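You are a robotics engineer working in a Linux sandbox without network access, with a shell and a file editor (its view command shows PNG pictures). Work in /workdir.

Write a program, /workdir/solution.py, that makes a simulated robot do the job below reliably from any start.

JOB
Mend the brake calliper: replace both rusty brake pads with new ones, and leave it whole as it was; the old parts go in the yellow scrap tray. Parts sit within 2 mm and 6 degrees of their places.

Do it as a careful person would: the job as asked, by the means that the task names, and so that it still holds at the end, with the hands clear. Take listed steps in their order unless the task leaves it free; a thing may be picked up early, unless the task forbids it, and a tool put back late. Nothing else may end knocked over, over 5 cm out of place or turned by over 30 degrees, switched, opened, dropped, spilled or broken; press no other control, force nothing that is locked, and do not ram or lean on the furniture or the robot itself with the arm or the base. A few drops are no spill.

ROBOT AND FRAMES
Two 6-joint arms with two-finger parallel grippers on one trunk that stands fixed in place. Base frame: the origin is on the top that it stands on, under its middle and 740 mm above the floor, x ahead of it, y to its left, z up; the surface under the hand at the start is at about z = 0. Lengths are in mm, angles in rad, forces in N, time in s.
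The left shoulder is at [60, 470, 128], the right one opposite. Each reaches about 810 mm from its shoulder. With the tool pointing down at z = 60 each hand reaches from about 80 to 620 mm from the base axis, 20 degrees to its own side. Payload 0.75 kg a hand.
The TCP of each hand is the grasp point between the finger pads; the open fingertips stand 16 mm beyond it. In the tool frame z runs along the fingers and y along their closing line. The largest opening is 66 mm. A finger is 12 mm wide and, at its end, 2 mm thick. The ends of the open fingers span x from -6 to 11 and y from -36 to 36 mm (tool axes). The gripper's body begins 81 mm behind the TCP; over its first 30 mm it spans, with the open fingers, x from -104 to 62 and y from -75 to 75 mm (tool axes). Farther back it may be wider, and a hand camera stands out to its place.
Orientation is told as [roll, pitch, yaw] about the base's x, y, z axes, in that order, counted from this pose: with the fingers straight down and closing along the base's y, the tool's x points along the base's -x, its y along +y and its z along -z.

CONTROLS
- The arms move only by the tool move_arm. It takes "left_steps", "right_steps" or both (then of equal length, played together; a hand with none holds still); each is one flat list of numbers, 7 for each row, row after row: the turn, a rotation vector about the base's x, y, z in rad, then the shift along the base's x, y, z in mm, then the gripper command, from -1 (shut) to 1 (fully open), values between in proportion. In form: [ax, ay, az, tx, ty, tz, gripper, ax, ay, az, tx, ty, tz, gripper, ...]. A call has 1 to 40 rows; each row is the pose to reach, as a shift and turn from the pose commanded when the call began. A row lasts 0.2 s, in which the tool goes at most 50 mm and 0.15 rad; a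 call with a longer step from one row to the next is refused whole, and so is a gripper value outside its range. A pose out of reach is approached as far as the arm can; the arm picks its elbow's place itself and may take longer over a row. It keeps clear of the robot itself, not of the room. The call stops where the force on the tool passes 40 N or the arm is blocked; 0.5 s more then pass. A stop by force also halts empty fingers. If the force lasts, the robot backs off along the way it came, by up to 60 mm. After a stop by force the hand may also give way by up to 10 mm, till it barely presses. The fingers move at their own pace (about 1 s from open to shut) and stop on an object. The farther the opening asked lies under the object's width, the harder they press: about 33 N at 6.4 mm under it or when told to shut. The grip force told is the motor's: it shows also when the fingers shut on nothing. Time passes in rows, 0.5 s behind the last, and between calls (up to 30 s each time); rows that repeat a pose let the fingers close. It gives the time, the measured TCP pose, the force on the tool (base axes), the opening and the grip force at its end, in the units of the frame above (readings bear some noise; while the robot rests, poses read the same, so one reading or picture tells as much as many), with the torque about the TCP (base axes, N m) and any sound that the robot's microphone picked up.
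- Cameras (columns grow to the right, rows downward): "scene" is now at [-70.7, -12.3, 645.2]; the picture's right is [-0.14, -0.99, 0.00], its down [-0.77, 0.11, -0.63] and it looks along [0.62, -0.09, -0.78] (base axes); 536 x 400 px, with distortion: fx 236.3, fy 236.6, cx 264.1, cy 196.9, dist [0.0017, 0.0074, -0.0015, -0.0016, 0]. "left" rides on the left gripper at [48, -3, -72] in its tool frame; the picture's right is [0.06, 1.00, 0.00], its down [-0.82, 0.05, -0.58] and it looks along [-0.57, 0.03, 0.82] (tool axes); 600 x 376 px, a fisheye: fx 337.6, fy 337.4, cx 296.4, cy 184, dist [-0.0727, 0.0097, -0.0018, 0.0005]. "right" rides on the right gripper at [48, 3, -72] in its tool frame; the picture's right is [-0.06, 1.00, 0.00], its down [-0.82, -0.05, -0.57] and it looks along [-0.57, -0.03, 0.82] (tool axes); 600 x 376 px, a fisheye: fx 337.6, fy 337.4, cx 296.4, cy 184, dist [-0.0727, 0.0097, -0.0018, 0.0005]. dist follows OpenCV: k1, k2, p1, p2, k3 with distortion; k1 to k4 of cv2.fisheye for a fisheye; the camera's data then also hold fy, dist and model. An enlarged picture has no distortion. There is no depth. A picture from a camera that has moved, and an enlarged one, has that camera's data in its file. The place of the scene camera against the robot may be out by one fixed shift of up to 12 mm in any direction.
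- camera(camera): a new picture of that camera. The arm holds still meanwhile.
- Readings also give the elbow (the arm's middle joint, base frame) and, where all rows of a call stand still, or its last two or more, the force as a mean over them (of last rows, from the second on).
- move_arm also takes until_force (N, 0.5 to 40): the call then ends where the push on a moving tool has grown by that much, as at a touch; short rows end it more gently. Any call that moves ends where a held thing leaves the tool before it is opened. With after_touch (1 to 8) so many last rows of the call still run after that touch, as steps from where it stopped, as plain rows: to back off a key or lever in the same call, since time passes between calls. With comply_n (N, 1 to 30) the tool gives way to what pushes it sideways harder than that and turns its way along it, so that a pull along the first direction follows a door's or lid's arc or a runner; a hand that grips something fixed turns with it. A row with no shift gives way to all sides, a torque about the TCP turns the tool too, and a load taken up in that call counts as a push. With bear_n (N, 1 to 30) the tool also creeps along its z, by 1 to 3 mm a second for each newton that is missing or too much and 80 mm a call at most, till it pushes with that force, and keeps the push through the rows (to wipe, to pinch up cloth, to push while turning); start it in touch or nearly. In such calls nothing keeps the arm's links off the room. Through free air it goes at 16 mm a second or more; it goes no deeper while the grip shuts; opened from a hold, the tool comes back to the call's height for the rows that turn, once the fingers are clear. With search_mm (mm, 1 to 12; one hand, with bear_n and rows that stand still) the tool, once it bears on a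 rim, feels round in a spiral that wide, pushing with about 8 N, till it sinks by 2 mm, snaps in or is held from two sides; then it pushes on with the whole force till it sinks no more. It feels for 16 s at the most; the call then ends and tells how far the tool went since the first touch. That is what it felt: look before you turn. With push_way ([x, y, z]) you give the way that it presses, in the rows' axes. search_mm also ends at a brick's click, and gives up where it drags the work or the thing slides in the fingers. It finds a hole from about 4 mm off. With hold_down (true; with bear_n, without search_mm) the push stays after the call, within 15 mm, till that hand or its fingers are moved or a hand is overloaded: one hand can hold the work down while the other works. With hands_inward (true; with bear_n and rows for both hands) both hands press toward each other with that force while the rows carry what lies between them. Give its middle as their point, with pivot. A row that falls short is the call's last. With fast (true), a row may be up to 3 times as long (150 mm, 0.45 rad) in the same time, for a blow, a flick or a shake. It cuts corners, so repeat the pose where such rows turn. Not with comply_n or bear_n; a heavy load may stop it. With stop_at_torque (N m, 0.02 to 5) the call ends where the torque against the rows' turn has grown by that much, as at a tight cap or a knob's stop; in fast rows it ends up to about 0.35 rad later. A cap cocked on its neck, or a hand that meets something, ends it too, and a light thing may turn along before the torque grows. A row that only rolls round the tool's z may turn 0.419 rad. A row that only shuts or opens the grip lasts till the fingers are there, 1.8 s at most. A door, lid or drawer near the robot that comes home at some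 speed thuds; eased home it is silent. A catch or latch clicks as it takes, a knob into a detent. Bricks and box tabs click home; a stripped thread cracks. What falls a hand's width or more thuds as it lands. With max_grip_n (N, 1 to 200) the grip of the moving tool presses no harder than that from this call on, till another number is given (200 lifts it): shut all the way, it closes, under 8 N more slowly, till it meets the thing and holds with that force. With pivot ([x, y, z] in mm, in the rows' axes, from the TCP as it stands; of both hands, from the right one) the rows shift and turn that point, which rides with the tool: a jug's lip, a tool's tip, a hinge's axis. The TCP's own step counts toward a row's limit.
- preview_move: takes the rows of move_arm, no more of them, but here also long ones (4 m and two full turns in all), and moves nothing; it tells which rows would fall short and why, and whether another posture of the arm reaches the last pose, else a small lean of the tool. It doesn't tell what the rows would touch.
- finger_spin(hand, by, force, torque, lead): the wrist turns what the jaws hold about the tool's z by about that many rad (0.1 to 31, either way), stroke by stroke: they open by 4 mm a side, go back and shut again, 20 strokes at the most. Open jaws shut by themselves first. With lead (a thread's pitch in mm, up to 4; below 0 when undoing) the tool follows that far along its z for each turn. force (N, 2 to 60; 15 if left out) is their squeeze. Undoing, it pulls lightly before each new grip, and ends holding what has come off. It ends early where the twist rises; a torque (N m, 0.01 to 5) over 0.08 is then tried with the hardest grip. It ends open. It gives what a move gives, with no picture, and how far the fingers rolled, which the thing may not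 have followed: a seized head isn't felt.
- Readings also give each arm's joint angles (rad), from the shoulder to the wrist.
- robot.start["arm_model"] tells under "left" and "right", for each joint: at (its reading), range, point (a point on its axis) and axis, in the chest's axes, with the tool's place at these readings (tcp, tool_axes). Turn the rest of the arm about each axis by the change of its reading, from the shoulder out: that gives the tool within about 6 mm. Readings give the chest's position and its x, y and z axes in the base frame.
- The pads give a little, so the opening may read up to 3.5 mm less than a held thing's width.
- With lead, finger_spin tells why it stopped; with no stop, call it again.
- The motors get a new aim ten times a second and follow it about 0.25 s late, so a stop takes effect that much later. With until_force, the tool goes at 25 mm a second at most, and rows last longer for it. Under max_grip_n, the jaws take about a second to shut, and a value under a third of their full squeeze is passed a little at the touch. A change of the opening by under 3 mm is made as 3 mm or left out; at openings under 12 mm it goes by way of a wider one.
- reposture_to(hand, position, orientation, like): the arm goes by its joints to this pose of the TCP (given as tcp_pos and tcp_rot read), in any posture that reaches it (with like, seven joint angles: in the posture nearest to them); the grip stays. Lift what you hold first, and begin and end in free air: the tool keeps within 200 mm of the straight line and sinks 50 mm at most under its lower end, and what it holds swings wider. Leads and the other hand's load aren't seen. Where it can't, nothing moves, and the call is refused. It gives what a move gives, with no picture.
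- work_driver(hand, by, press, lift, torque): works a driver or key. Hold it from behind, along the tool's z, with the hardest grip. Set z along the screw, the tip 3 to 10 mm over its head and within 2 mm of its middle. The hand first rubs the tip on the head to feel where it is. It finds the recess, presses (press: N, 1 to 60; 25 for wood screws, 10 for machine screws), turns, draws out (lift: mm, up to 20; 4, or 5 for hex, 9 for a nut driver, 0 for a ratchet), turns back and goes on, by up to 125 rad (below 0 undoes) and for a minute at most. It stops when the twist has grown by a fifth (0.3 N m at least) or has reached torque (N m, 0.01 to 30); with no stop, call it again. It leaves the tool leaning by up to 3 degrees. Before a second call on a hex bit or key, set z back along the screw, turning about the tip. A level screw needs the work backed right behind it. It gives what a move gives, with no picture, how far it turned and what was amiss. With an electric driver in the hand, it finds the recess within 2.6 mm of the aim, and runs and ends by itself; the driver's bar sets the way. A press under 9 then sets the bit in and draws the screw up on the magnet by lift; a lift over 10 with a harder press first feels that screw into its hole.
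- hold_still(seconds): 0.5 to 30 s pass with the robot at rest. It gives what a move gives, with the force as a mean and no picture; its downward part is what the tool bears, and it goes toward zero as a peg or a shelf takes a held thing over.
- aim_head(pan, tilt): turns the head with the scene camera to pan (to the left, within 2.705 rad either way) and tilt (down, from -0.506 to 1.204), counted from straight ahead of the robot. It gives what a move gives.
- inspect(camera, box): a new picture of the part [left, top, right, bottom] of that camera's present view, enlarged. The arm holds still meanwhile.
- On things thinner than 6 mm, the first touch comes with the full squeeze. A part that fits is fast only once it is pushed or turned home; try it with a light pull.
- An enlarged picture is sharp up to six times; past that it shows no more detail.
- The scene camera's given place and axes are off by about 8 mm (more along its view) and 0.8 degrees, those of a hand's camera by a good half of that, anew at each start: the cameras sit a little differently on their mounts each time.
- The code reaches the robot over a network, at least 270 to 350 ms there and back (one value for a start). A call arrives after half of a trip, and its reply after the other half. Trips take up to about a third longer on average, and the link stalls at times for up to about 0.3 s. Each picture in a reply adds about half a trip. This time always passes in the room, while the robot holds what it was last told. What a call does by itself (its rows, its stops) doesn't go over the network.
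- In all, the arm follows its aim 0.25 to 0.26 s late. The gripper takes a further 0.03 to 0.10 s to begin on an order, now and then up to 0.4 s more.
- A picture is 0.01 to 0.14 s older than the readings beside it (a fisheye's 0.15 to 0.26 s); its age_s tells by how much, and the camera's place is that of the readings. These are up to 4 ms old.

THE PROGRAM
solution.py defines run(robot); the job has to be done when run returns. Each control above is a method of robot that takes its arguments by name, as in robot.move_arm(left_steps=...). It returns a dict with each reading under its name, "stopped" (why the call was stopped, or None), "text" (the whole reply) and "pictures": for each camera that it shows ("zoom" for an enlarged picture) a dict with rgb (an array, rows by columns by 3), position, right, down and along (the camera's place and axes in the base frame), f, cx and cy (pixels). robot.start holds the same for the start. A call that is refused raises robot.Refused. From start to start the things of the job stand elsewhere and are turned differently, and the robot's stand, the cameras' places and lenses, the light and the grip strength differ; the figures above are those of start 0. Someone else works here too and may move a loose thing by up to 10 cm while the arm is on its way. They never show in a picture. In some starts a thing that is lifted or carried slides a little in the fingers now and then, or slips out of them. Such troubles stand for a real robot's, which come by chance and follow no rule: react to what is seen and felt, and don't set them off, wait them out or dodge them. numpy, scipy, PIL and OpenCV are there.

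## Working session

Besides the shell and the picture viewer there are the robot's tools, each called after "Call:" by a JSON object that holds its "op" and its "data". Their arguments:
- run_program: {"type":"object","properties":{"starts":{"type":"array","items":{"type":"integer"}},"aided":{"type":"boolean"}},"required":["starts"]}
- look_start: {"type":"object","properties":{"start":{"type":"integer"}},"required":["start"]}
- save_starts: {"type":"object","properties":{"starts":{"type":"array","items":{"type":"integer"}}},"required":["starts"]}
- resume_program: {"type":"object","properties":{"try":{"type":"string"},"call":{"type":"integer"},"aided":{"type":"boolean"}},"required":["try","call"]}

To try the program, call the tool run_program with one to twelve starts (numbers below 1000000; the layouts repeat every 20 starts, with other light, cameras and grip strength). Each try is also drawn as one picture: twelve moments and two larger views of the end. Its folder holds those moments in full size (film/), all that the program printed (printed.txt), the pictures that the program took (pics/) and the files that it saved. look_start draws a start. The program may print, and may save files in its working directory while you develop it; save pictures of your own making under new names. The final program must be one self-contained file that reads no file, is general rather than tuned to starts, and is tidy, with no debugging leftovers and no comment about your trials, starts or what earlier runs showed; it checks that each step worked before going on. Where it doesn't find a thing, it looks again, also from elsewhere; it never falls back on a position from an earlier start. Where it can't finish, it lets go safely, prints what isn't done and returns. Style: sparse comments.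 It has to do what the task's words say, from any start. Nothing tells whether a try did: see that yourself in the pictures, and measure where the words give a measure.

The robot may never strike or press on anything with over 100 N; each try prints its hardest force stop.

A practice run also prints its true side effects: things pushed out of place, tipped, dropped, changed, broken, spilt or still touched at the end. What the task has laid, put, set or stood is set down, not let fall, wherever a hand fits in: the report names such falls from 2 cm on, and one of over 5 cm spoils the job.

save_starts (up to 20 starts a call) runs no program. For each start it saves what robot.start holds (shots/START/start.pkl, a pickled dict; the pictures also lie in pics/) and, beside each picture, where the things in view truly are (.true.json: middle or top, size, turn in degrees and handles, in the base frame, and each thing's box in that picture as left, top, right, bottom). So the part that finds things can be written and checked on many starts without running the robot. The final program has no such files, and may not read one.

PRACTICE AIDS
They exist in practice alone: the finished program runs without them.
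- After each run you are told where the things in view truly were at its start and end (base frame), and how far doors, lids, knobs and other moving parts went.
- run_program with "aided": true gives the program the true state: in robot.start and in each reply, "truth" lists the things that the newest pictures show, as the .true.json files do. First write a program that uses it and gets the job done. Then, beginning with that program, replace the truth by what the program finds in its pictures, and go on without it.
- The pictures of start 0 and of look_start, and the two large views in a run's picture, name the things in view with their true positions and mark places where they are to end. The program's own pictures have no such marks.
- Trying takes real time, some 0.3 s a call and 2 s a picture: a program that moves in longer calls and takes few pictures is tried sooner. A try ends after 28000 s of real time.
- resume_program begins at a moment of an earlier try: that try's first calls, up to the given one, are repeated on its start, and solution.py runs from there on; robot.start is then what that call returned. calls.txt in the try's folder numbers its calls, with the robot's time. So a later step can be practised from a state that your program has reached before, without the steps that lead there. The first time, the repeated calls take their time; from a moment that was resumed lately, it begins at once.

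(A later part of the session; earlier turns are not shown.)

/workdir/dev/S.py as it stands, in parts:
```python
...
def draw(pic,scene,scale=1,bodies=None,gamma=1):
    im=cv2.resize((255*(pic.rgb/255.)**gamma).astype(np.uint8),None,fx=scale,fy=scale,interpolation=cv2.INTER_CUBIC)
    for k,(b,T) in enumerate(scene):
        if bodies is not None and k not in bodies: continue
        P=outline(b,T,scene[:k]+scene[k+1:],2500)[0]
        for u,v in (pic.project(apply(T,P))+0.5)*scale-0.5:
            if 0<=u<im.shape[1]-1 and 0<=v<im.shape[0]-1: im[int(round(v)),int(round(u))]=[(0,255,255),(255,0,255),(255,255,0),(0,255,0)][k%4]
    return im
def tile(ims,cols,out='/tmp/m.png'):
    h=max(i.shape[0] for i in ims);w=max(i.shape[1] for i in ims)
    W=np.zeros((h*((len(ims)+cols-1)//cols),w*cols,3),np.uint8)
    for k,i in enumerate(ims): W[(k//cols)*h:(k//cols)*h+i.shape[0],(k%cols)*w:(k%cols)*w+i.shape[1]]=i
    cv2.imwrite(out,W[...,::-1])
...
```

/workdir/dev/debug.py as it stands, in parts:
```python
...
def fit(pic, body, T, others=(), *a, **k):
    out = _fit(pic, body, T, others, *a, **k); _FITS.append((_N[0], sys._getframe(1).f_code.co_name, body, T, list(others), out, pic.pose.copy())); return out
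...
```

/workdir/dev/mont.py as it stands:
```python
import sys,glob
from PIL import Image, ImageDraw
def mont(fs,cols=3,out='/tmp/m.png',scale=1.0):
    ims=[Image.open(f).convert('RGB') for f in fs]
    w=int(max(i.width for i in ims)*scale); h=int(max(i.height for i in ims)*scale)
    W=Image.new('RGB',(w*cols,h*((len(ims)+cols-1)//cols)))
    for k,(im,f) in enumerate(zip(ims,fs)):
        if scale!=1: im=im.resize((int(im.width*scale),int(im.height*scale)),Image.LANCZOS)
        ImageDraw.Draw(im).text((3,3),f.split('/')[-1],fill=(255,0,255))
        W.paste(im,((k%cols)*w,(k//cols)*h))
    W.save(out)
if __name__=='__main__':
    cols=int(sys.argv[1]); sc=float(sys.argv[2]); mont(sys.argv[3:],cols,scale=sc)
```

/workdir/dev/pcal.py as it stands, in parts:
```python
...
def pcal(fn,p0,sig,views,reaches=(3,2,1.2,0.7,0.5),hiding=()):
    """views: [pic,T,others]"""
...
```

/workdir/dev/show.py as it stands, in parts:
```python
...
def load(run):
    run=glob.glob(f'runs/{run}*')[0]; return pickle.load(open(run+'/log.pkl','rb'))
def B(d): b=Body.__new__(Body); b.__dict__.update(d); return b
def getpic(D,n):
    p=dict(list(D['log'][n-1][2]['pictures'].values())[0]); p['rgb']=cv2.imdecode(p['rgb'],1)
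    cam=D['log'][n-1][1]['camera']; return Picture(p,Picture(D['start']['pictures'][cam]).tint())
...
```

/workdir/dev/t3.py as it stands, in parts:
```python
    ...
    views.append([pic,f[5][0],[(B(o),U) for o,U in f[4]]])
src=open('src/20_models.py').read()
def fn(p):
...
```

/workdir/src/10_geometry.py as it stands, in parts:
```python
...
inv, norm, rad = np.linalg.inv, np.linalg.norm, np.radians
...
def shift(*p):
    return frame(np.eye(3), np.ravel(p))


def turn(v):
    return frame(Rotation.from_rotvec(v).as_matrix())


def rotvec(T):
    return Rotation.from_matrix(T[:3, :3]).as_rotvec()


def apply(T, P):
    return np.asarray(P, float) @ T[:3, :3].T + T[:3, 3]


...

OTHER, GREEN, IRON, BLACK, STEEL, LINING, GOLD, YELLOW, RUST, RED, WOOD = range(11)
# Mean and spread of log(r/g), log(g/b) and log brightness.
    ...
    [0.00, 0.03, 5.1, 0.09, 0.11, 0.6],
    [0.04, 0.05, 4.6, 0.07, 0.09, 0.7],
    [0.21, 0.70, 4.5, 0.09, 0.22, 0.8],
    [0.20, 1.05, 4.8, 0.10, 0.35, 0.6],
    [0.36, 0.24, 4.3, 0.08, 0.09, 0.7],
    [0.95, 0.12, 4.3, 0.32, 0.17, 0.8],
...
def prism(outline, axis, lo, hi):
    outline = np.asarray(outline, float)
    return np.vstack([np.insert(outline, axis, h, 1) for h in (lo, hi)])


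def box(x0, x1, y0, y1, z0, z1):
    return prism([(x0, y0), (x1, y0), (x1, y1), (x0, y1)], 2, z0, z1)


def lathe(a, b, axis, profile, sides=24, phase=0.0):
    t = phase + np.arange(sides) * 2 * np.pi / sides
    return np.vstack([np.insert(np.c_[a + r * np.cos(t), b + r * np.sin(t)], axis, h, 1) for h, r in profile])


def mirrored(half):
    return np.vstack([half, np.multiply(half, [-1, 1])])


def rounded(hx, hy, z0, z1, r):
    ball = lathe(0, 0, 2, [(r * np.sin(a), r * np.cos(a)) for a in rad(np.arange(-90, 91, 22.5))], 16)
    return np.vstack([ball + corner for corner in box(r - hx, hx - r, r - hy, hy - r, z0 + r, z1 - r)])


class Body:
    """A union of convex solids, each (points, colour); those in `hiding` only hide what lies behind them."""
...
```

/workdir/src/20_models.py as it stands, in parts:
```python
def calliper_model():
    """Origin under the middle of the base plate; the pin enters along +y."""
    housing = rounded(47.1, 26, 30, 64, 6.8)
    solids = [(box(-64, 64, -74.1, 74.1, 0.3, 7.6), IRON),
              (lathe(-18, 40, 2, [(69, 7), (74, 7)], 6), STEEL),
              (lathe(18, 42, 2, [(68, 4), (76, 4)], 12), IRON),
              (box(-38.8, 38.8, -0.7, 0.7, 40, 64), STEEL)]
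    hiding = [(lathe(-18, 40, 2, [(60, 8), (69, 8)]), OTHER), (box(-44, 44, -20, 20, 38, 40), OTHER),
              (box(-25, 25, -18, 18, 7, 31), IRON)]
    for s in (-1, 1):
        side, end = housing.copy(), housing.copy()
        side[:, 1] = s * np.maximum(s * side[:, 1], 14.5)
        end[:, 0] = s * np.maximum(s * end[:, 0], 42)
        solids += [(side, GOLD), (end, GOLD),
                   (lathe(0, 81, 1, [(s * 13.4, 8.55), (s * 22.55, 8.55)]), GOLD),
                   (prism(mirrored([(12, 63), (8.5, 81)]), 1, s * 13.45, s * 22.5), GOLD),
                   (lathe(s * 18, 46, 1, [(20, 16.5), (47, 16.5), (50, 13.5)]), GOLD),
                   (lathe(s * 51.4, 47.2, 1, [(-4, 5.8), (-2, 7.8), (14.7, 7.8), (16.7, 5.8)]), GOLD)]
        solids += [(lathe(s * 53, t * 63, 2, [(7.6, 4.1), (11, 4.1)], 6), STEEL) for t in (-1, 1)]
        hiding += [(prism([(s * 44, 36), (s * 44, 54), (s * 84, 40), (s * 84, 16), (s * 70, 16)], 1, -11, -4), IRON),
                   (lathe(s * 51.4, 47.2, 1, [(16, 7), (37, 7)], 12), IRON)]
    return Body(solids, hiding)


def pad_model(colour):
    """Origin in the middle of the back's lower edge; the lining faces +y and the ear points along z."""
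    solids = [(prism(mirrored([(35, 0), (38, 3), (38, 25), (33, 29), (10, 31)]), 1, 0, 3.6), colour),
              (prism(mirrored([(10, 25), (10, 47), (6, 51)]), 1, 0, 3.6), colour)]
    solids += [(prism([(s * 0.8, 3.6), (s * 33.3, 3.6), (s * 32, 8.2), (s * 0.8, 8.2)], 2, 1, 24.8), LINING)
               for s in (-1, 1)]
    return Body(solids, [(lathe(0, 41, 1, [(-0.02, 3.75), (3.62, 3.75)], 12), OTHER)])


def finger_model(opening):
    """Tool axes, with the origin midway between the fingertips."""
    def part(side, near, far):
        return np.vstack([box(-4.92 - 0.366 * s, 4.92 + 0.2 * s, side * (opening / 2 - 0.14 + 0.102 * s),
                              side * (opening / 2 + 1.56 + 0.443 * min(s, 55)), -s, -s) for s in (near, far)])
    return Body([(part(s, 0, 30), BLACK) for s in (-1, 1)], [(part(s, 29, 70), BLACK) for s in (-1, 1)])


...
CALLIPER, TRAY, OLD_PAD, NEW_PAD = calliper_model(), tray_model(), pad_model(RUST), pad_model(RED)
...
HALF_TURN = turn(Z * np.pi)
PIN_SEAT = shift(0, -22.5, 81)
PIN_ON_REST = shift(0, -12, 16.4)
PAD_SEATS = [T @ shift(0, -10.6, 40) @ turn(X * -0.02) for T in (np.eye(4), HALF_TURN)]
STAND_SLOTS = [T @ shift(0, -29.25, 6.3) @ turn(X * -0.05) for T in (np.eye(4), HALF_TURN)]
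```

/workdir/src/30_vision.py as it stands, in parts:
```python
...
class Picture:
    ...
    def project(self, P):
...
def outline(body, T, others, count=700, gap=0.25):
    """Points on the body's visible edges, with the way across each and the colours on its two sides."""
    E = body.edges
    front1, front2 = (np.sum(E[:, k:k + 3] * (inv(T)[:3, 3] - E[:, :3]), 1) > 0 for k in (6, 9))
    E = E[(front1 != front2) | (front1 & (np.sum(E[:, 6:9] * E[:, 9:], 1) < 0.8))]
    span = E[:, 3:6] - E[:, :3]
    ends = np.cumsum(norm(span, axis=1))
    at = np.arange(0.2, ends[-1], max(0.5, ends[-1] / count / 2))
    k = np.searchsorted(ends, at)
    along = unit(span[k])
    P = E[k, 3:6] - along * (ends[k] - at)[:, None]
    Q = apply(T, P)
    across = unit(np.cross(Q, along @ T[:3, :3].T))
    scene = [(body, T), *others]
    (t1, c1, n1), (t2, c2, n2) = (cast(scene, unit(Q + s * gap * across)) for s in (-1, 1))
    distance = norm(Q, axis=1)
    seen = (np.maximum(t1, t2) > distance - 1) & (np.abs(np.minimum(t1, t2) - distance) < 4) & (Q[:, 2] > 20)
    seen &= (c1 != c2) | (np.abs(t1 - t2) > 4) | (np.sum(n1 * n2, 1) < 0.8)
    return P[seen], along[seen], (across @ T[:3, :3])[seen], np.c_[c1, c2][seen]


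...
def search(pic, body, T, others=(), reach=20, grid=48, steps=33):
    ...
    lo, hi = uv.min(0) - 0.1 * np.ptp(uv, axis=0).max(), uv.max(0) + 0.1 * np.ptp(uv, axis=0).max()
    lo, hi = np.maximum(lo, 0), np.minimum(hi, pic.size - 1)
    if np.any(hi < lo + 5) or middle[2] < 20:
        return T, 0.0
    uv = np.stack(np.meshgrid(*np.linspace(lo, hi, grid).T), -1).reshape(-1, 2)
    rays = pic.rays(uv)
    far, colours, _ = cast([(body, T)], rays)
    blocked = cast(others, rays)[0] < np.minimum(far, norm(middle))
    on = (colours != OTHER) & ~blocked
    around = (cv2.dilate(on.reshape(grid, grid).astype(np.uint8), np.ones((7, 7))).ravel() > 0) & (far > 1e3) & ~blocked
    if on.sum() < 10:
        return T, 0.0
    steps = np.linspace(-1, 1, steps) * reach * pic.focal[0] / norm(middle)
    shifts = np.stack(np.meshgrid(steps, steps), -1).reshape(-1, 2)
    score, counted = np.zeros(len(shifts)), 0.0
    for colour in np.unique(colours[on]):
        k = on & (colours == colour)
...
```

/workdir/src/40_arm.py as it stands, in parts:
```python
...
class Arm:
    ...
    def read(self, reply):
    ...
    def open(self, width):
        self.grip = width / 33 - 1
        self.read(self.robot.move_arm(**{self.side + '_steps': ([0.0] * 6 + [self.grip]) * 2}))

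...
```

View /tmp/m.png

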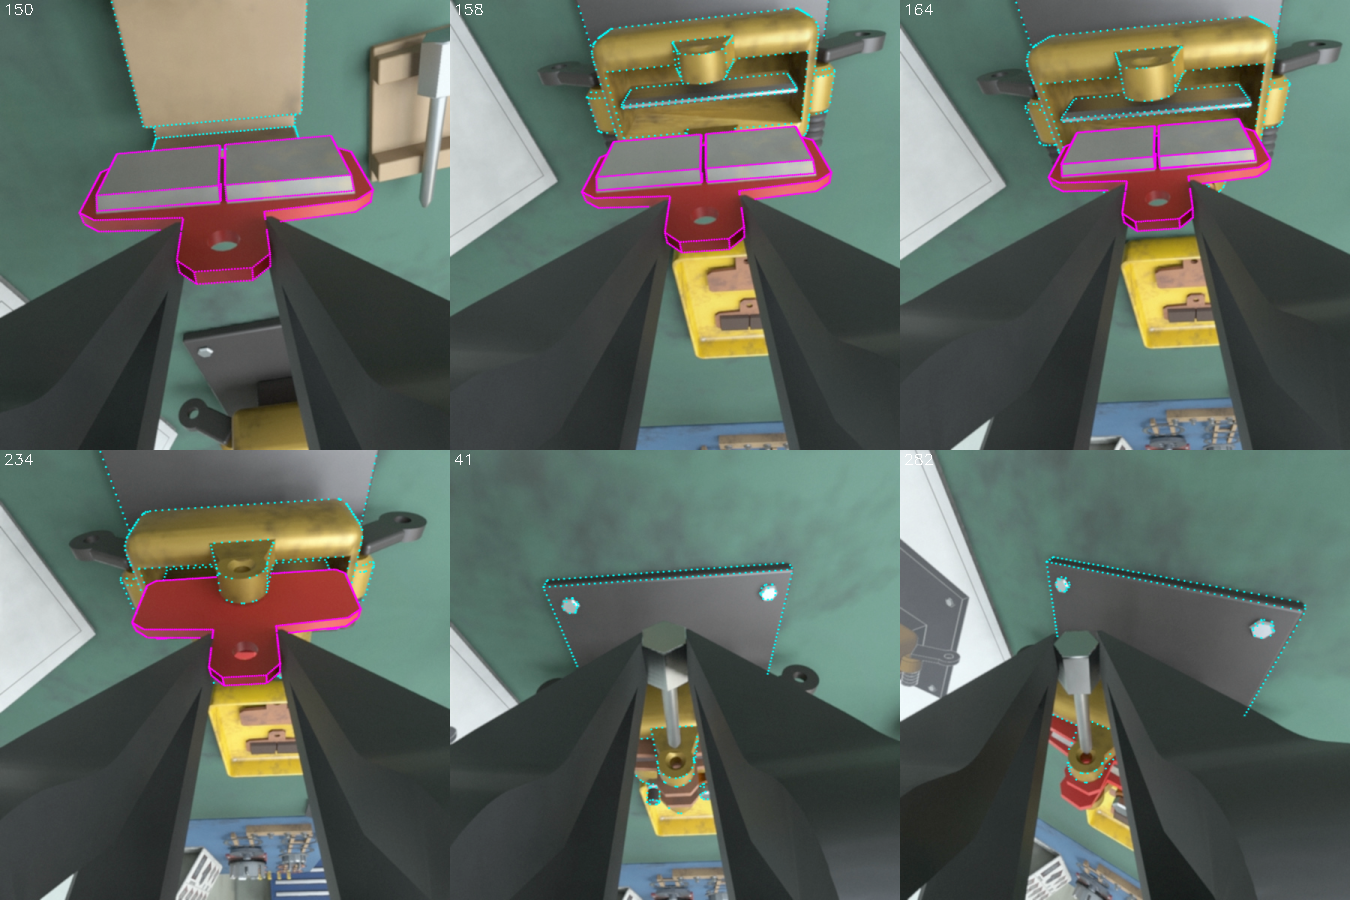

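```bash
cd /workdir && python3 dev/show.py 009 2 1.2 117r,158r; cat > dev/t7.py <<'E'
from show import *
from pcal import pcal
D=load('009')
vs=[]
for n in [19,25,32,62,82,99,101,115,117,158,164,226,245,322]:
    f=max([f for f in D['fits'] if f[0]==n and f[1]=='track'],key=lambda f:f[5][1])
    vs.append([getpic(D,f[0]),f[5][0],[(B(o),U) for o,U in f[4]]])
def g(p):
    housing = rounded(p['hx'], p['hy'], 30, p['top'], p['r'])
    solids = [(box(-64, 64, -74.1, 74.1, 0.3, 7.6), IRON),
              (lathe(-18, 40, 2, [(69, 7), (74, 7)], 6), STEEL),
              (lathe(18, 42, 2, [(68, 4), (76, 4)], 12), IRON),
              (prism(mirrored([(p['d1'],40),(p['d1'],p['dz1']),(p['d0'],p['dz'])]),0,-p['dx'],p['dx']), STEEL)]
    for s in (-1, 1):
        side, end = housing.copy(), housing.copy()
        side[:, 1] = s * np.maximum(s * side[:, 1], p['my'])
        end[:, 0] = s * np.maximum(s * end[:, 0], p['mx'])
        solids += [(side, GOLD), (end, GOLD),
                   (lathe(0, 81, 1, [(s * (p['l0']-.05), p['lr']), (s * (p['l1']+.05), p['lr'])]), GOLD),
                   (prism(mirrored([(p['lb'], 63), (p['lr']-.05, 81)]), 1, s * p['l0'], s * p['l1']), GOLD),
                   (lathe(s * 18, 46, 1, [(20, 16.5), (47, 16.5), (50, 13.5)]), GOLD),
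                   (lathe(s * 51.4, 47.2, 1, [(-4, 5.8), (-2, 7.8), (14.7, 7.8), (16.7, 5.8)]), GOLD)]
        solids += [(lathe(s * 53, t * 63, 2, [(7.6, 4.1), (11, 4.1)], 6), STEEL) for t in (-1, 1)]
    return solids
hiding = [(lathe(-18, 40, 2, [(60, 8), (69, 8)]), OTHER), (box(-44, 44, -20, 20, 38, 40), OTHER),(box(-25, 25, -18, 18, 7, 31), IRON)]
for s in (-1,1): hiding += [(prism([(s * 44, 36), (s * 44, 54), (s * 84, 40), (s * 84, 16), (s * 70, 16)], 1, -11, -4), IRON),(lathe(s * 51.4, 47.2, 1, [(16, 7), (37, 7)], 12), IRON)]
p0=dict(hx=47.1,hy=26,top=64,r=6.8,d1=1.5,dz1=62,d0=.7,dz=64,dx=38.8,my=13,mx=42,l0=13.45,l1=22.5,lr=8.55,lb=12)
pcal(g,p0,1.5,vs,(1.5,1.2,.8,.5),hiding)
E
time python3 dev/t7.py
```

```text
{'hx': 47.25, 'hy': 26.0, 'top': 64.32, 'r': 6.9, 'd1': 1.7, 'dz1': 61.8, 'd0': 0.72, 'dz': 64.4, 'dx': 38.79, 'my': 14.61, 'mx': 41.9, 'l0': 13.34, 'l1': 22.5, 'lr': 8.61, 'lb': 12.33} 0.3 4918
real	0m17.637s
user	0m22.404s
sys	0m2.060s
```

View /tmp/m.png

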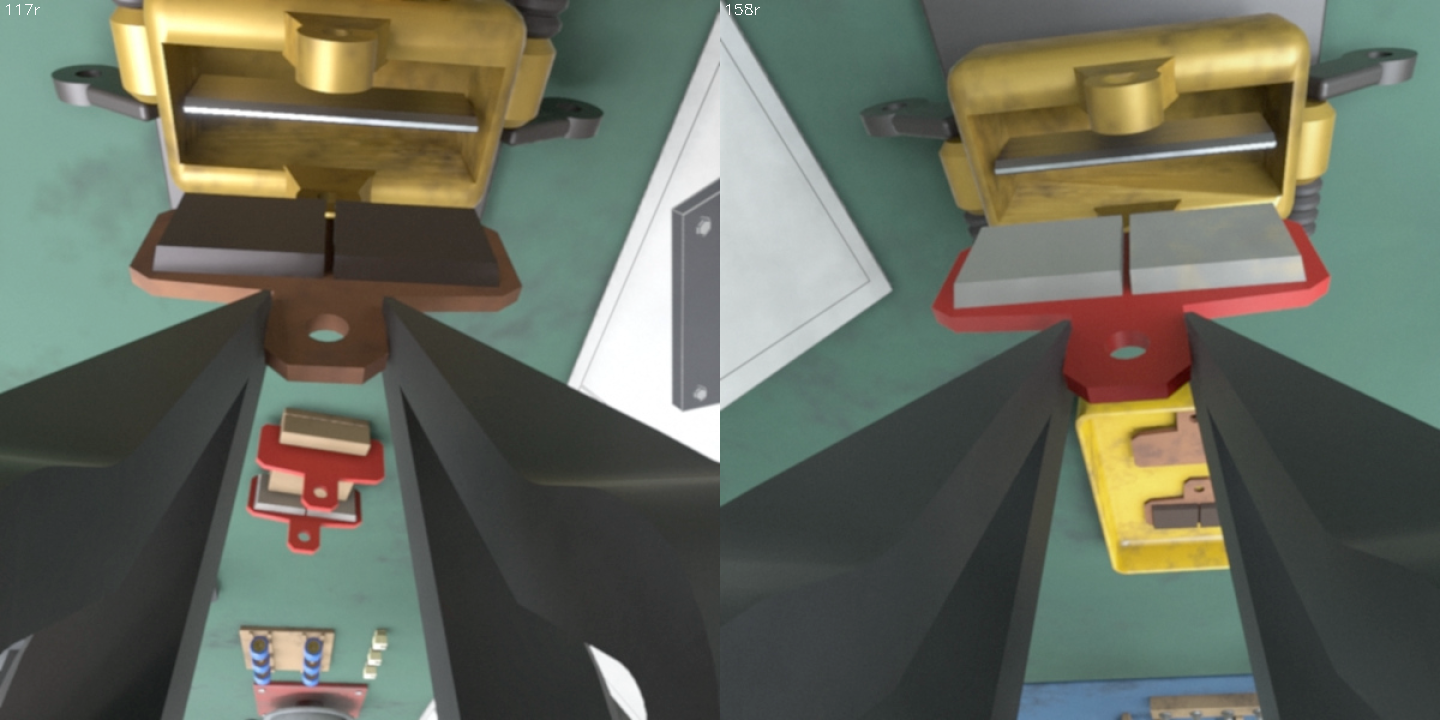

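```bash
cd /workdir && cat > dev/t8.py <<'E'
from show import *
D=load('009'); ims=[]
for n in [117,158,164,82]:
    f=max([f for f in D['fits'] if f[0]==n and f[1]=='track'],key=lambda f:f[5][1]); pic=getpic(D,n); T=f[5][0]
    uv=pic.project(apply(T,box(-45,45,-20,20,64,64))); lo=np.maximum(uv.min(0),0).astype(int); hi=uv.max(0).astype(int); s=650/(hi-lo)[0]
    im=cv2.resize(pic.rgb[lo[1]:hi[1],lo[0]:hi[0]],None,fx=s,fy=s,interpolation=cv2.INTER_CUBIC)
    for y,c,xs in[(12.8,(255,0,0),np.arange(-40,41,6)),(14.6,(0,255,255),np.arange(-37,41,6))]:
      for k in(-1,1):
        for u,v in (pic.project(apply(T,[[x,k*y,64.3] for x in xs]))-lo+.5)*s-.5: cv2.circle(im,(int(u),int(v)),1,c,-1)
    ims.append(im); print(n,inv(T)[:3,3])
tile(ims,2)
E
python3 dev/t8.py
```

```text
117 [ -0.9  47.  210.8]
158 [ -5.7  -46.01 207.41]
164 [ -6.08 -42.62 177.03]
82 [ -0.64  62.51 216.07]
```

View /tmp/m.png

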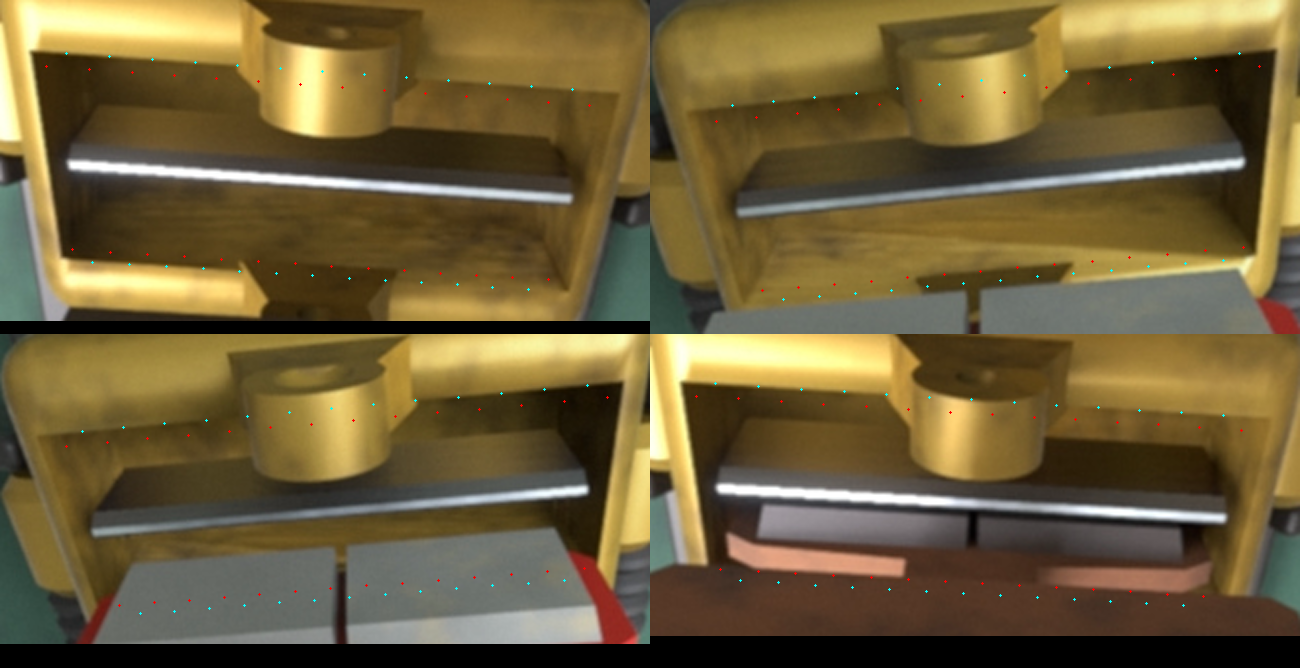

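```bash
cd /workdir && python3 - <<'E'
import re
p='src/20_models.py'; s=open(p).read()
s=s.replace("prism(mirrored([(35, 0), (38, 3), (38, 25), (33, 29), (10, 31)]), 1, 0, 3.6)","prism(mirrored([(35.2, 0), (38, 3), (38, 25), (33, 29), (10, 31)]), 1, 0, 3.6)")
s=s.replace("(s * 33.3, 3.6), (s * 32, 8.2), (s * 0.8, 8.2)], 2, 1, 24.8)","(s * 33.4, 3.6), (s * 31.6, 8.9), (s * 0.8, 8.9)], 2, 2.4, 26)")
s=s.replace("rounded(47.1, 26, 30, 64, 6.8)","rounded(47.2, 26, 30, 64.3, 6.9)").replace("(box(-38.8, 38.8, -0.7, 0.7, 40, 64), STEEL)","(prism(mirrored([(1.7, 40), (1.7, 61.8), (0.7, 64.4)]), 0, -38.8, 38.8), STEEL)").replace("side[:, 1], 14.5","side[:, 1], 14.6")
open(p,'w').write(s)
E
cat > dev/t9.py <<'E'
from show import *
D=load('009'); ims=[]
for n in [158,164,177,187,202,207,210]:
    f=max([f for f in D['fits'] if f[0]==n and f[1]=='track'],key=lambda f:f[5][1]); pic=getpic(D,n); C=f[5][0]
    m=[f for f in D['fits'] if f[0]==n and f[1]=='measure'][0]; oth=[(B(o),U) for o,U in m[4]]; best=[]
    for dz in (0,4,8):
        T,sh,_=fit(pic,NEW_PAD,m[3]@shift(0,0,dz),oth,(5,3,2,1.2,.7,.5),(6,.1)); best.append((sh,T))
    sh,T=max(best,key=lambda b:b[0]); A=inv(C)@T; print(n,round(sh,2),A[:3,3],np.degrees(rotvec(inv(HALF_TURN)@A)))
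    if n in(177,202,207,210): ims.append(draw(pic,[(NEW_PAD,T)]+oth,1,[0]))
tile(ims,2)
for n in range(164,178):
    k,a,r=D['log'][n-1]
    if k=='move_arm': print(n,len(a['right_steps'])//7,np.array(a['right_steps'][-4:-1]),r['right_tcp_pos'],r['right_wrist_force'])
E
python3 dev/t9.py
```

```text
158 0.86 [  1.29   7.95 100.65] [ 0.16  0.68 -0.62]
164 0.85 [-0.7  10.76 70.15] [0.48 0.01 0.2 ]
177 0.82 [-0.45 13.59 64.06] [-3.13 -0.2   0.31]
187 0.82 [-0.3  13.73 64.05] [-3.53 -0.14 -0.05]
202 0.81 [ 0.24 13.72 64.  ] [-5.41 -0.18 -0.01]
207 0.81 [ 0.33 13.68 63.95] [ 0.04 -0.11  0.08]
210 0.01 [ 1.06 16.62 63.24] [-3.55  1.24  0.62]
165 1 [ -0.66  -2.73 -27.21] [238.0, -44.1, 118.5] [-0.2, 0.9, 13.1]
166 1 [ 0.58 -2.71 -8.88] [237.9, -44.1, 118.4] [-0.7, -2.7, 17.0]
167 1 [ 0.49 -3.11 -8.84] [237.7, -44.0, 115.5] [-2.4, -3.7, 20.4]
168 1 [ 0.89 -2.77 -5.87] [237.6, -44.8, 111.9] [-3.3, -2.9, 21.6]
169 1 [ 1.02 -1.92 -2.3 ] [237.6, -44.9, 111.9] [0.3, 2.7, 28.4]
170 1 [ 1.02 -1.82 -2.3 ] [237.6, -44.9, 111.8] [-2.8, 0.1, 27.1]
171 1 [ 1.02 -1.82 -2.2 ] [237.7, -45.3, 111.7] [-0.8, 3.5, 30.4]
172 1 [ 1.04 -1.17 -2.07] [237.7, -45.4, 111.6] [-3.8, 0.7, 28.0]
173 1 [ 0.92 -1.32 -2.02] [237.8, -45.6, 111.6] [-1.6, 1.5, 34.3]
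174 1 [ 0.72 -1.07 -2.01] [237.8, -45.5, 111.5] [-3.2, 3.2, 37.6]
175 1 [ 0.79 -1.19 -1.92] [237.9, -45.6, 111.5] [-4.2, 0.6, 34.2]
176 1 [ 0.72 -1.11 -1.92] [238.4, -45.7, 111.9] [1.5, 2.3, 3.3]
```

View /tmp/m.png

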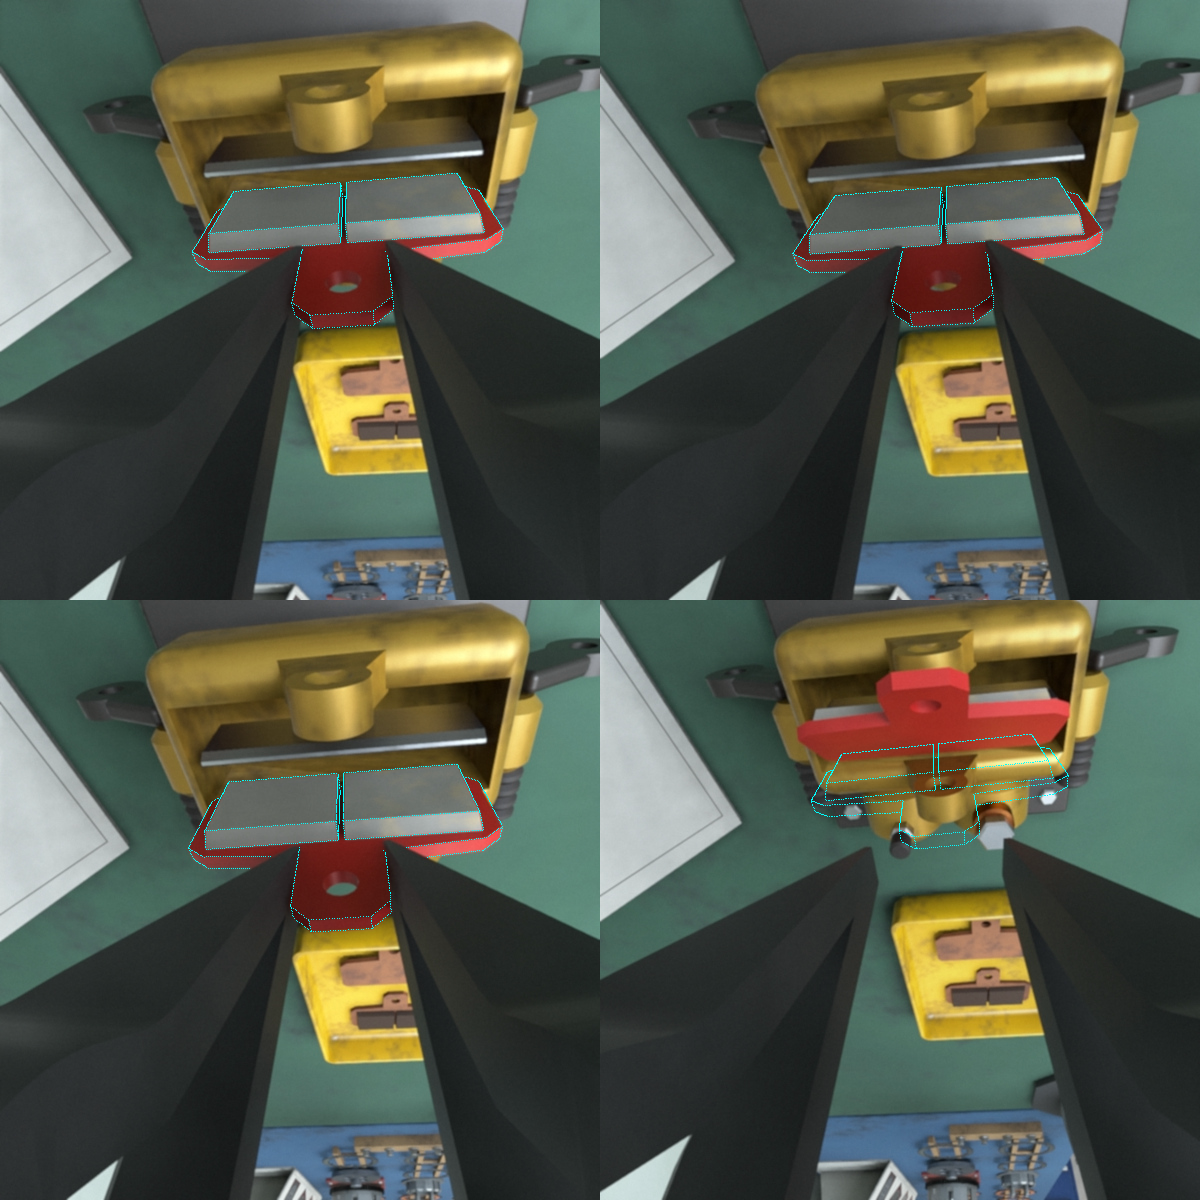

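```bash
cd /workdir && ls shots | head -30 && python3 - <<'E'
import json,glob,pickle,numpy as np
for s in range(20):
    fs=glob.glob(f'shots/{s}/**/*scene*.true.json',recursive=True)
    if not fs: continue
    j=json.load(open(fs[0])); 
    if s==0: print(json.dumps(j)[:700])
    th=j if isinstance(j,list) else j.get('things',j)
    st=pickle.load(open(f'shots/{s}/start.pkl','rb'))
    o=[]
    for t in th:
        if t['name'] in('leaflet','pad stand','pad pin','scrap tray','pin rest'): o.append(f"{t['name'][:7]} {t.get('middle')} {t.get('turn','')}")
    print(s,*o,'L',np.round(st['left_tcp_pos']),'R',np.round(st['right_tcp_pos']))
E
```

```text
0
1
10
11
12
13
14
15
16
17
18
19
2
3
4
5
6
7
8
9
{"time_s": 0.0, "things": [{"name": "new brake pad", "centre": [249.0, -272.0, 31.0], "size": [8.0, 76.0, 51.0], "yaw": 81.0, "tilt": 3, "foot_top_z": [6.0, 57.0], "box": [331, 222, 338, 249]}, {"name": "new brake pad", "centre": [241.0, -319.0, 31.0], "size": [8.0, 76.0, 51.0], "yaw": -99.0, "tilt": 3, "foot_top_z": [6.0, 57.0], "box": [347, 223, 355, 250]}, {"name": "pad pin", "centre": [245.0, -77.0, 81.0], "size": [14.0, 12.0, 63.0], "yaw": -90.0, "tilt": 90, "foot_top_z": [74.0, 88.0], "box": [260, 230, 283, 236]}, {"name": "rusty brake pad", "centre": [245.0, -64.0, 66.0], "size": [8.0, 76.0, 51.0], "yaw": 90.0, "tilt": 1, "foot_top_z": [40.0, 91.0], "box": [263, 226, 269, 251]}, {"nam
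0 pad pin None  scrap t None  leaflet None  pad sta None  pin res None  L [288.  16. 246.] R [ 307. -364.  339.]
1 pad pin None  pad sta None  scrap t None  pin res None  leaflet None  L [337. 106. 246.] R [ 341. -242.  248.]
2 pad pin None  pad sta None  pin res None  scrap t None  leaflet None  L [329. 128. 246.] R [ 307. -173.  248.]
3 pad pin None  leaflet None  pad sta None  L [300. 469. 317.] R [ 289. -423.  322.]
4 pad pin None  leaflet None  pad sta None  scrap t None  pin res None  L [326. 137. 246.] R [ 330. -122.  246.]
5 pad pin None  leaflet None  scrap t None  pad sta None  pin res None  L [287.  11. 246.] R [ 305. -287.  310.]
6 pad pin None  pad sta None  leaflet None  scrap t None  pin res None  L [318. 154. 247.] R [ 333. -114.  246.]
7 pad pin None  scrap t None  pad sta None  pin res None  leaflet None  L [344.  80. 246.] R [ 313. -165.  289.]
8 pad pin None  scrap t None  pad sta None  pin res None  leaflet None  L [322. 146. 247.] R [ 318. -153.  280.]
9 pad pin None  leaflet None  pad sta None  scrap t None  pin res None  L [285. 210. 280.] R [346. -65. 246.]
10 pad pin None  pad sta None  pin res None  leaflet None  L [396. 469. 307.] R [ 262. -390.  314.]
11 pad pin None  scrap t None  pin res None  pad sta None  leaflet None  L [319. 153. 247.] R [ 321. -147.  276.]
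12 pad pin None  scrap t None  pin res None  pad sta None  leaflet None  L [287.  25. 246.] R [ 271. -228.  308.]
13 pad pin None  leaflet None  pad sta None  scrap t None  pin res None  L [336. 109. 246.] R [ 337. -248.  248.]
14 pad pin None  leaflet None  pad sta None  pin res None  scrap t None  L [290. 204. 305.] R [345. -67. 245.]
15 pad pin None  leaflet None  pad sta None  scrap t None  pin res None  L [306. 180. 247.] R [347. -58. 246.]
16 pad pin None  pad sta None  pin res None  L [300. 471. 319.] R [ 258. -402.  325.]
17 pad pin None  pad sta None  scrap t None  pin res None  leaflet None  L [328. 132. 276.] R [ 308. -173.  299.]
18 pad pin None  leaflet None  scrap t None  pad sta None  pin res None  L [288.  16. 246.] R [ 308. -333.  274.]
19 pad pin None  pad sta None  scrap t None  leaflet None  pin res None  L [314. 162. 247.] R [ 330. -120.  247.]
```

```bash
cd /workdir && python3 - <<'E'
import json,glob,pickle,numpy as np
for s in range(20):
    th={}
    for f in glob.glob(f'shots/{s}/**/*.true.json',recursive=True):
        for t in json.load(open(f))['things']: th[t['name']]=t
    o=[]
    for n in('pad pin','pad stand','leaflet'):
        t=th.get(n)
        if t: o.append(f"{n[-5:]} {np.array(t['centre']).astype(int)} {t['yaw'] if n!='pad pin' else ''} {(t['size'],t.get('tilt')) if n=='leaflet' else ''}")
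    print(s,*o)
E
python3 dev/mont.py 3 0.8 shots/{3,16,10,9,11,12}/pics/000_scene.png
```

```text
0 d pin [245 -77  81]   stand [ 245 -296   10] -99.0  aflet [ 478 -204  133] -85.0 ([420.0, 193.0, 265.0], 0)
1 d pin [295 -27  81]   stand [ 356 -195   10] -88.0  aflet [ 548 -106  133] -85.0 ([420.0, 193.0, 265.0], 0)
2 d pin [295  23  81]   stand [ 324 -185   10] -72.0  aflet [ 555 -116  133] -85.0 ([420.0, 193.0, 265.0], 0)
3 d pin [145 -77  81]   stand [ 188 -253   10] -114.0  aflet [ 371 -180  133] -90.0 ([420.0, 193.0, 265.0], 0)
4 d pin [245  23  81]   stand [ 282 -184   10] -127.0  aflet [ 501 -139  133] -82.0 ([420.0, 193.0, 265.0], 0)
5 d pin [195 -77  81]   stand [ 240 -224   10] -71.0  aflet [ 414 -216  133] -94.0 ([420.0, 193.0, 265.0], 0)
6 d pin [295  23  81]   stand [ 330 -151   10] -111.0  aflet [525 -85 133] -91.0 ([420.0, 193.0, 265.0], 0)
7 d pin [295 -27  81]   stand [ 332 -244   10] -87.0  aflet [ 533 -109  133] -96.0 ([420.0, 193.0, 265.0], 0)
8 d pin [295  23  81]   stand [ 347 -139   10] -54.0  aflet [558 -65 133] -92.0 ([420.0, 193.0, 265.0], 0)
9 d pin [245  73  81]   stand [291 -97  10] -89.0  aflet [ 467 -115  133] -84.0 ([420.0, 193.0, 265.0], 0)
10 d pin [195 -77  81]   stand [ 197 -298   10] -97.0  aflet [ 428 -147  133] -87.0 ([420.0, 193.0, 265.0], 0)
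11 d pin [345  23  81]   stand [ 371 -214   10] -82.0  aflet [568 -98 133] -89.0 ([420.0, 193.0, 265.0], 0)
12 d pin [345 -77  81]   stand [ 366 -314   10] -99.0  aflet [590 -93 133] -84.0 ([420.0, 193.0, 265.0], 0)
13 d pin [245 -27  81]   stand [ 296 -178   10] -67.0  aflet [ 501 -195  133] -84.0 ([420.0, 193.0, 265.0], 0)
14 d pin [245  73  81]   stand [291 -71  10] -78.0  aflet [464 -40 133] -95.0 ([420.0, 193.0, 265.0], 0)
15 d pin [245  73  81]   stand [ 324 -149   10] -51.0  aflet [506 -67 133] -94.0 ([420.0, 193.0, 265.0], 0)
16 d pin [145 -77  81]   stand [ 181 -299   10] -58.0 
17 d pin [295  23  81]   stand [ 319 -218   10] -66.0  aflet [ 549 -134  133] -95.0 ([420.0, 193.0, 265.0], 0)
18 d pin [195 -77  81]   stand [ 258 -207   10] -90.0  aflet [ 466 -258  133] -90.0 ([420.0, 193.0, 265.0], 0)
19 d pin [295  23  81]   stand [ 321 -179   10] -95.0  aflet [ 548 -138  133] -81.0 ([420.0, 193.0, 265.0], 0)
```

View /tmp/m.png

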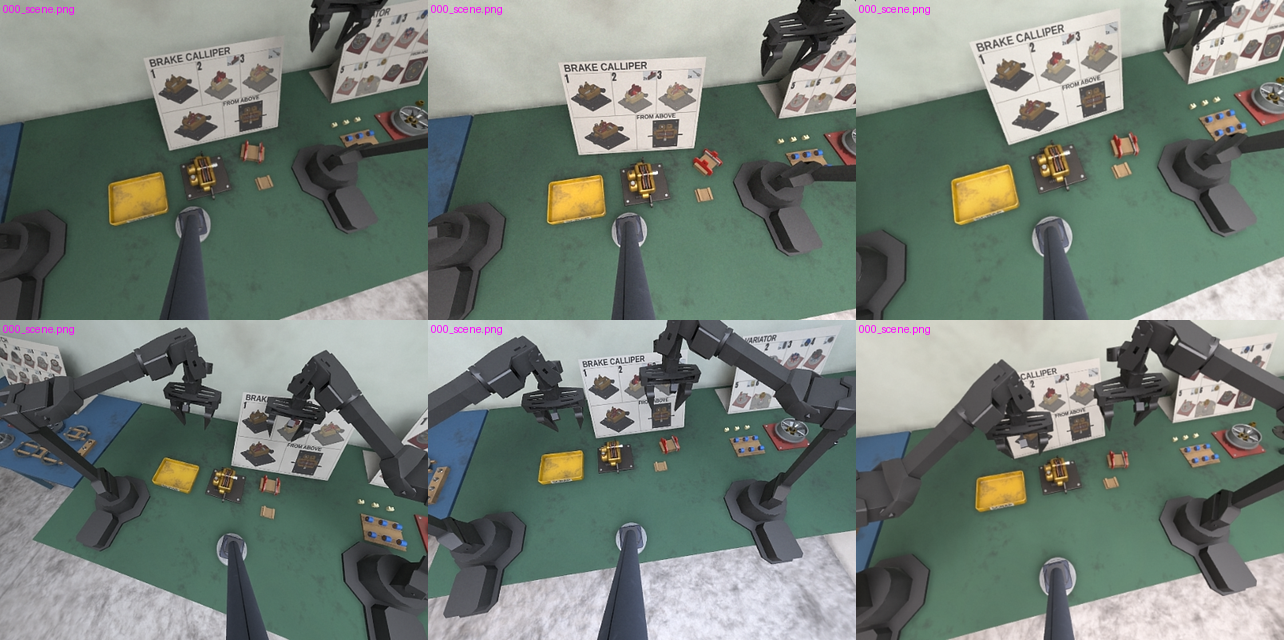

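```bash
cd /workdir && cp -r src src_v1 && python3 - <<'E'
p='src/20_models.py'; s=open(p).read()
s=s.replace("OTHER, GREEN, IRON, BLACK, STEEL, LINING, GOLD, YELLOW, RUST, RED, WOOD = range(11)","OTHER, GREEN, IRON, BLACK, STEEL, LINING, GOLD, YELLOW, RUST, RED, WOOD, MASK = range(12)")
s=s.replace("def finger_model(opening):","def finger_model(opening, colour):").replace("return Body([(part(s, 0, 30), BLACK) for s in (-1, 1)], [(part(s, 29, 70), BLACK) for s in (-1, 1)])","return Body([(part(s, 0, 30), colour) for s in (-1, 1)], [(part(s, 29, 70), colour) for s in (-1, 1)])")
s=s.replace("[0.04, 0.05, 4.6, 0.07, 0.09, 0.7],","[0.05, 0.05, 4.5, 0.08, 0.09, 0.8],").replace("[0.36, 0.24, 4.3, 0.08, 0.09, 0.7],","[0.36, 0.28, 4.2, 0.08, 0.10, 0.7],").replace("[0.20, 1.05, 4.8, 0.10, 0.35, 0.6],","[0.18, 0.95, 5.0, 0.12, 0.45, 0.6],")
s=s.replace("lathe(-18, 40, 2, [(60, 8), (69, 8)]), OTHER)","lathe(-18, 40, 2, [(60, 8), (69, 8)]), MASK)")
s=s.replace("PIN_SEAT = shift(0, -22.5, 81)","PIN_SEAT = shift(0, -22.5, 81)").replace("shift(0, -10.6, 40) @ turn(X * -0.02)","shift(0, -10.8, 40) @ turn(X * -0.02)")
open(p,'w').write(s)
p='src/30_vision.py'; s=open(p).read()
s=s.replace("    seen &= (c1 != c2) | (np.abs(t1 - t2) > 4) | (np.sum(n1 * n2, 1) < 0.8)\n","    crease = (np.abs(t1 - t2) > 4) | (np.sum(n1 * n2, 1) < 0.8)\n    seen &= ((c1 != c2) | crease & (c1 != YELLOW)) & (c1 != MASK) & (c2 != MASK)\n")
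s=s.replace("on = (colours != OTHER) & ~blocked","on = (colours != OTHER) & (colours != MASK) & ~blocked")
open(p,'w').write(s)
E
cat > dev/t10.py <<'E'
from show import *
from pcal import pcal
D=load('009'); vs=[]
for n in [6,84,86,88,97,120,122,127]:
    f=max([f for f in D['fits'] if f[0]==n and f[1] in('track','spot')],key=lambda f:f[5][1])
    vs.append([getpic(D,f[0]),f[5][0],[(B(o),U) for o,U in f[4]]])
def g(p):
    def ring(hx,hy,r,z): return np.vstack([lathe(a*(hx-r),b*(hy-r),2,[(z,r)],16) for a in(-1,1) for b in(-1,1)])
    return [(np.vstack([ring(p['hx'],p['hy'],p['r'],p['z']),ring(p['hx'],p['hy'],p['r'],p['z']-2),ring(p['bx'],p['by'],p['r'],0)]),YELLOW)]
p,Ts=pcal(g,dict(hx=65,hy=85,r=10,z=28,bx=60,by=80),np.array([1,1,5,.3,3,3]),vs,(4,3,2,1.2,.8))
b=Body(g(p)); print([round(float(fit(v[0],b,T,v[2],(2,1.2,.7,.5))[1]),2) for v,T in zip(vs,Ts)])
tile([cv2.resize(draw(v[0],[(b,T)]+v[2],1,[0]),None,fx=.6,fy=.6,interpolation=cv2.INTER_AREA) for v,T in zip(vs,Ts)][:6],3)
E
python3 dev/t10.py
```

```text
Traceback (most recent call last):
  File "/workdir/dev/t10.py", line 1, in <module>
    from show import *
  File "/workdir/dev/show.py", line 2, in <module>
    from S import *
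  File "/workdir/dev/S.py", line 2, in <module>
    for _f in sorted(glob.glob('/workdir/src/*.py')): exec(compile(open(_f).read(),_f,'exec'))
                                                      ~~~~^^^^^^^^^^^^^^^^^^^^^^^^^^^^^^^^^^^^
  File "/workdir/src/20_models.py", line 50, in <module>
    CALLIPER, TRAY, OLD_PAD, NEW_PAD = calliper_model(), tray_model(), pad_model(RUST), pad_model(RED)
                                       ~~~~~~~~~~~~~~^^
  File "/workdir/src/20_models.py", line 8, in calliper_model
    hiding = [(lathe(-18, 40, 2, [(60, 8), (69, 8)]), MASK), (box(-44, 44, -20, 20, 38, 40), OTHER),
                                                      ^^^^
NameError: name 'MASK' is not defined
```

View /tmp/m.png

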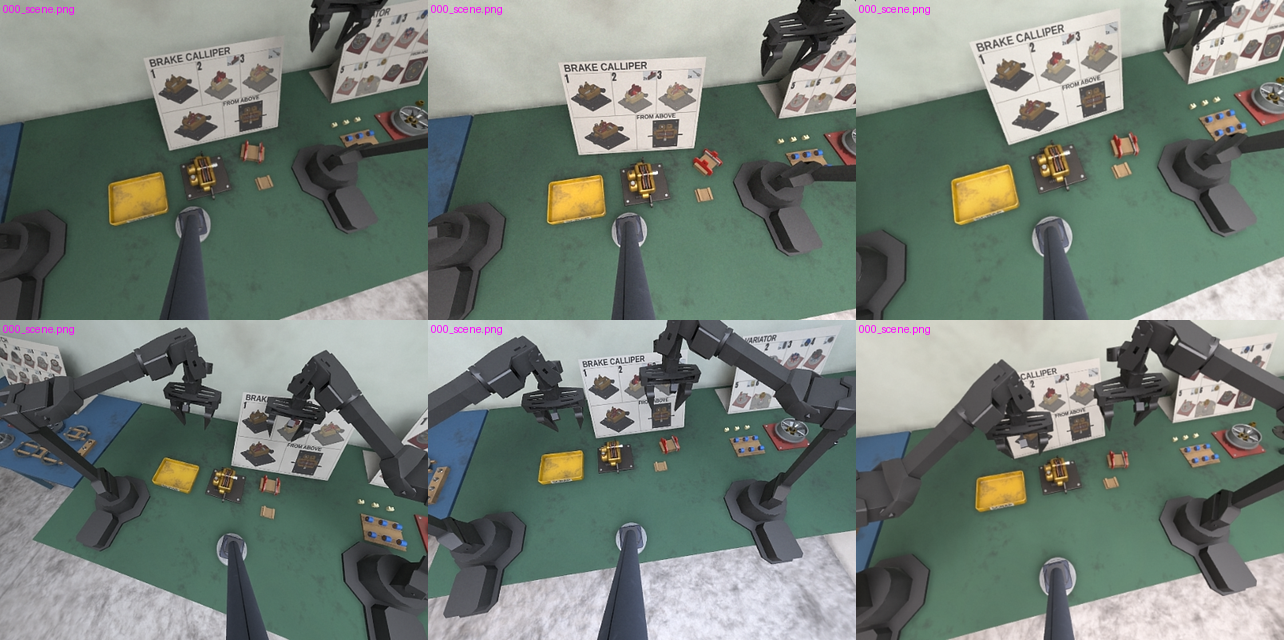

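```bash
cd /workdir && python3 - <<'E'
p='src/10_geometry.py'; s=open(p).read()
s=s.replace("OTHER, GREEN, IRON, BLACK, STEEL, LINING, GOLD, YELLOW, RUST, RED, WOOD = range(11)","OTHER, GREEN, IRON, BLACK, STEEL, LINING, GOLD, YELLOW, RUST, RED, WOOD, MASK = range(12)")
s=s.replace("[0.04, 0.05, 4.6, 0.07, 0.09, 0.7],","[0.05, 0.05, 4.5, 0.08, 0.09, 0.8],").replace("[0.36, 0.24, 4.3, 0.08, 0.09, 0.7],","[0.36, 0.28, 4.2, 0.08, 0.10, 0.7],").replace("[0.20, 1.05, 4.8, 0.10, 0.35, 0.6],","[0.18, 0.95, 5.0, 0.12, 0.45, 0.6],")
open(p,'w').write(s)
E
python3 dev/t10.py
```

```text
{'hx': 64.43, 'hy': 84.91, 'r': 9.79, 'z': 27.98, 'bx': 61.75, 'by': 83.2} 0.11 4198
[0.98, 0.99, 0.92, 0.79, 0.8, 0.88, 0.96, 0.78]
```

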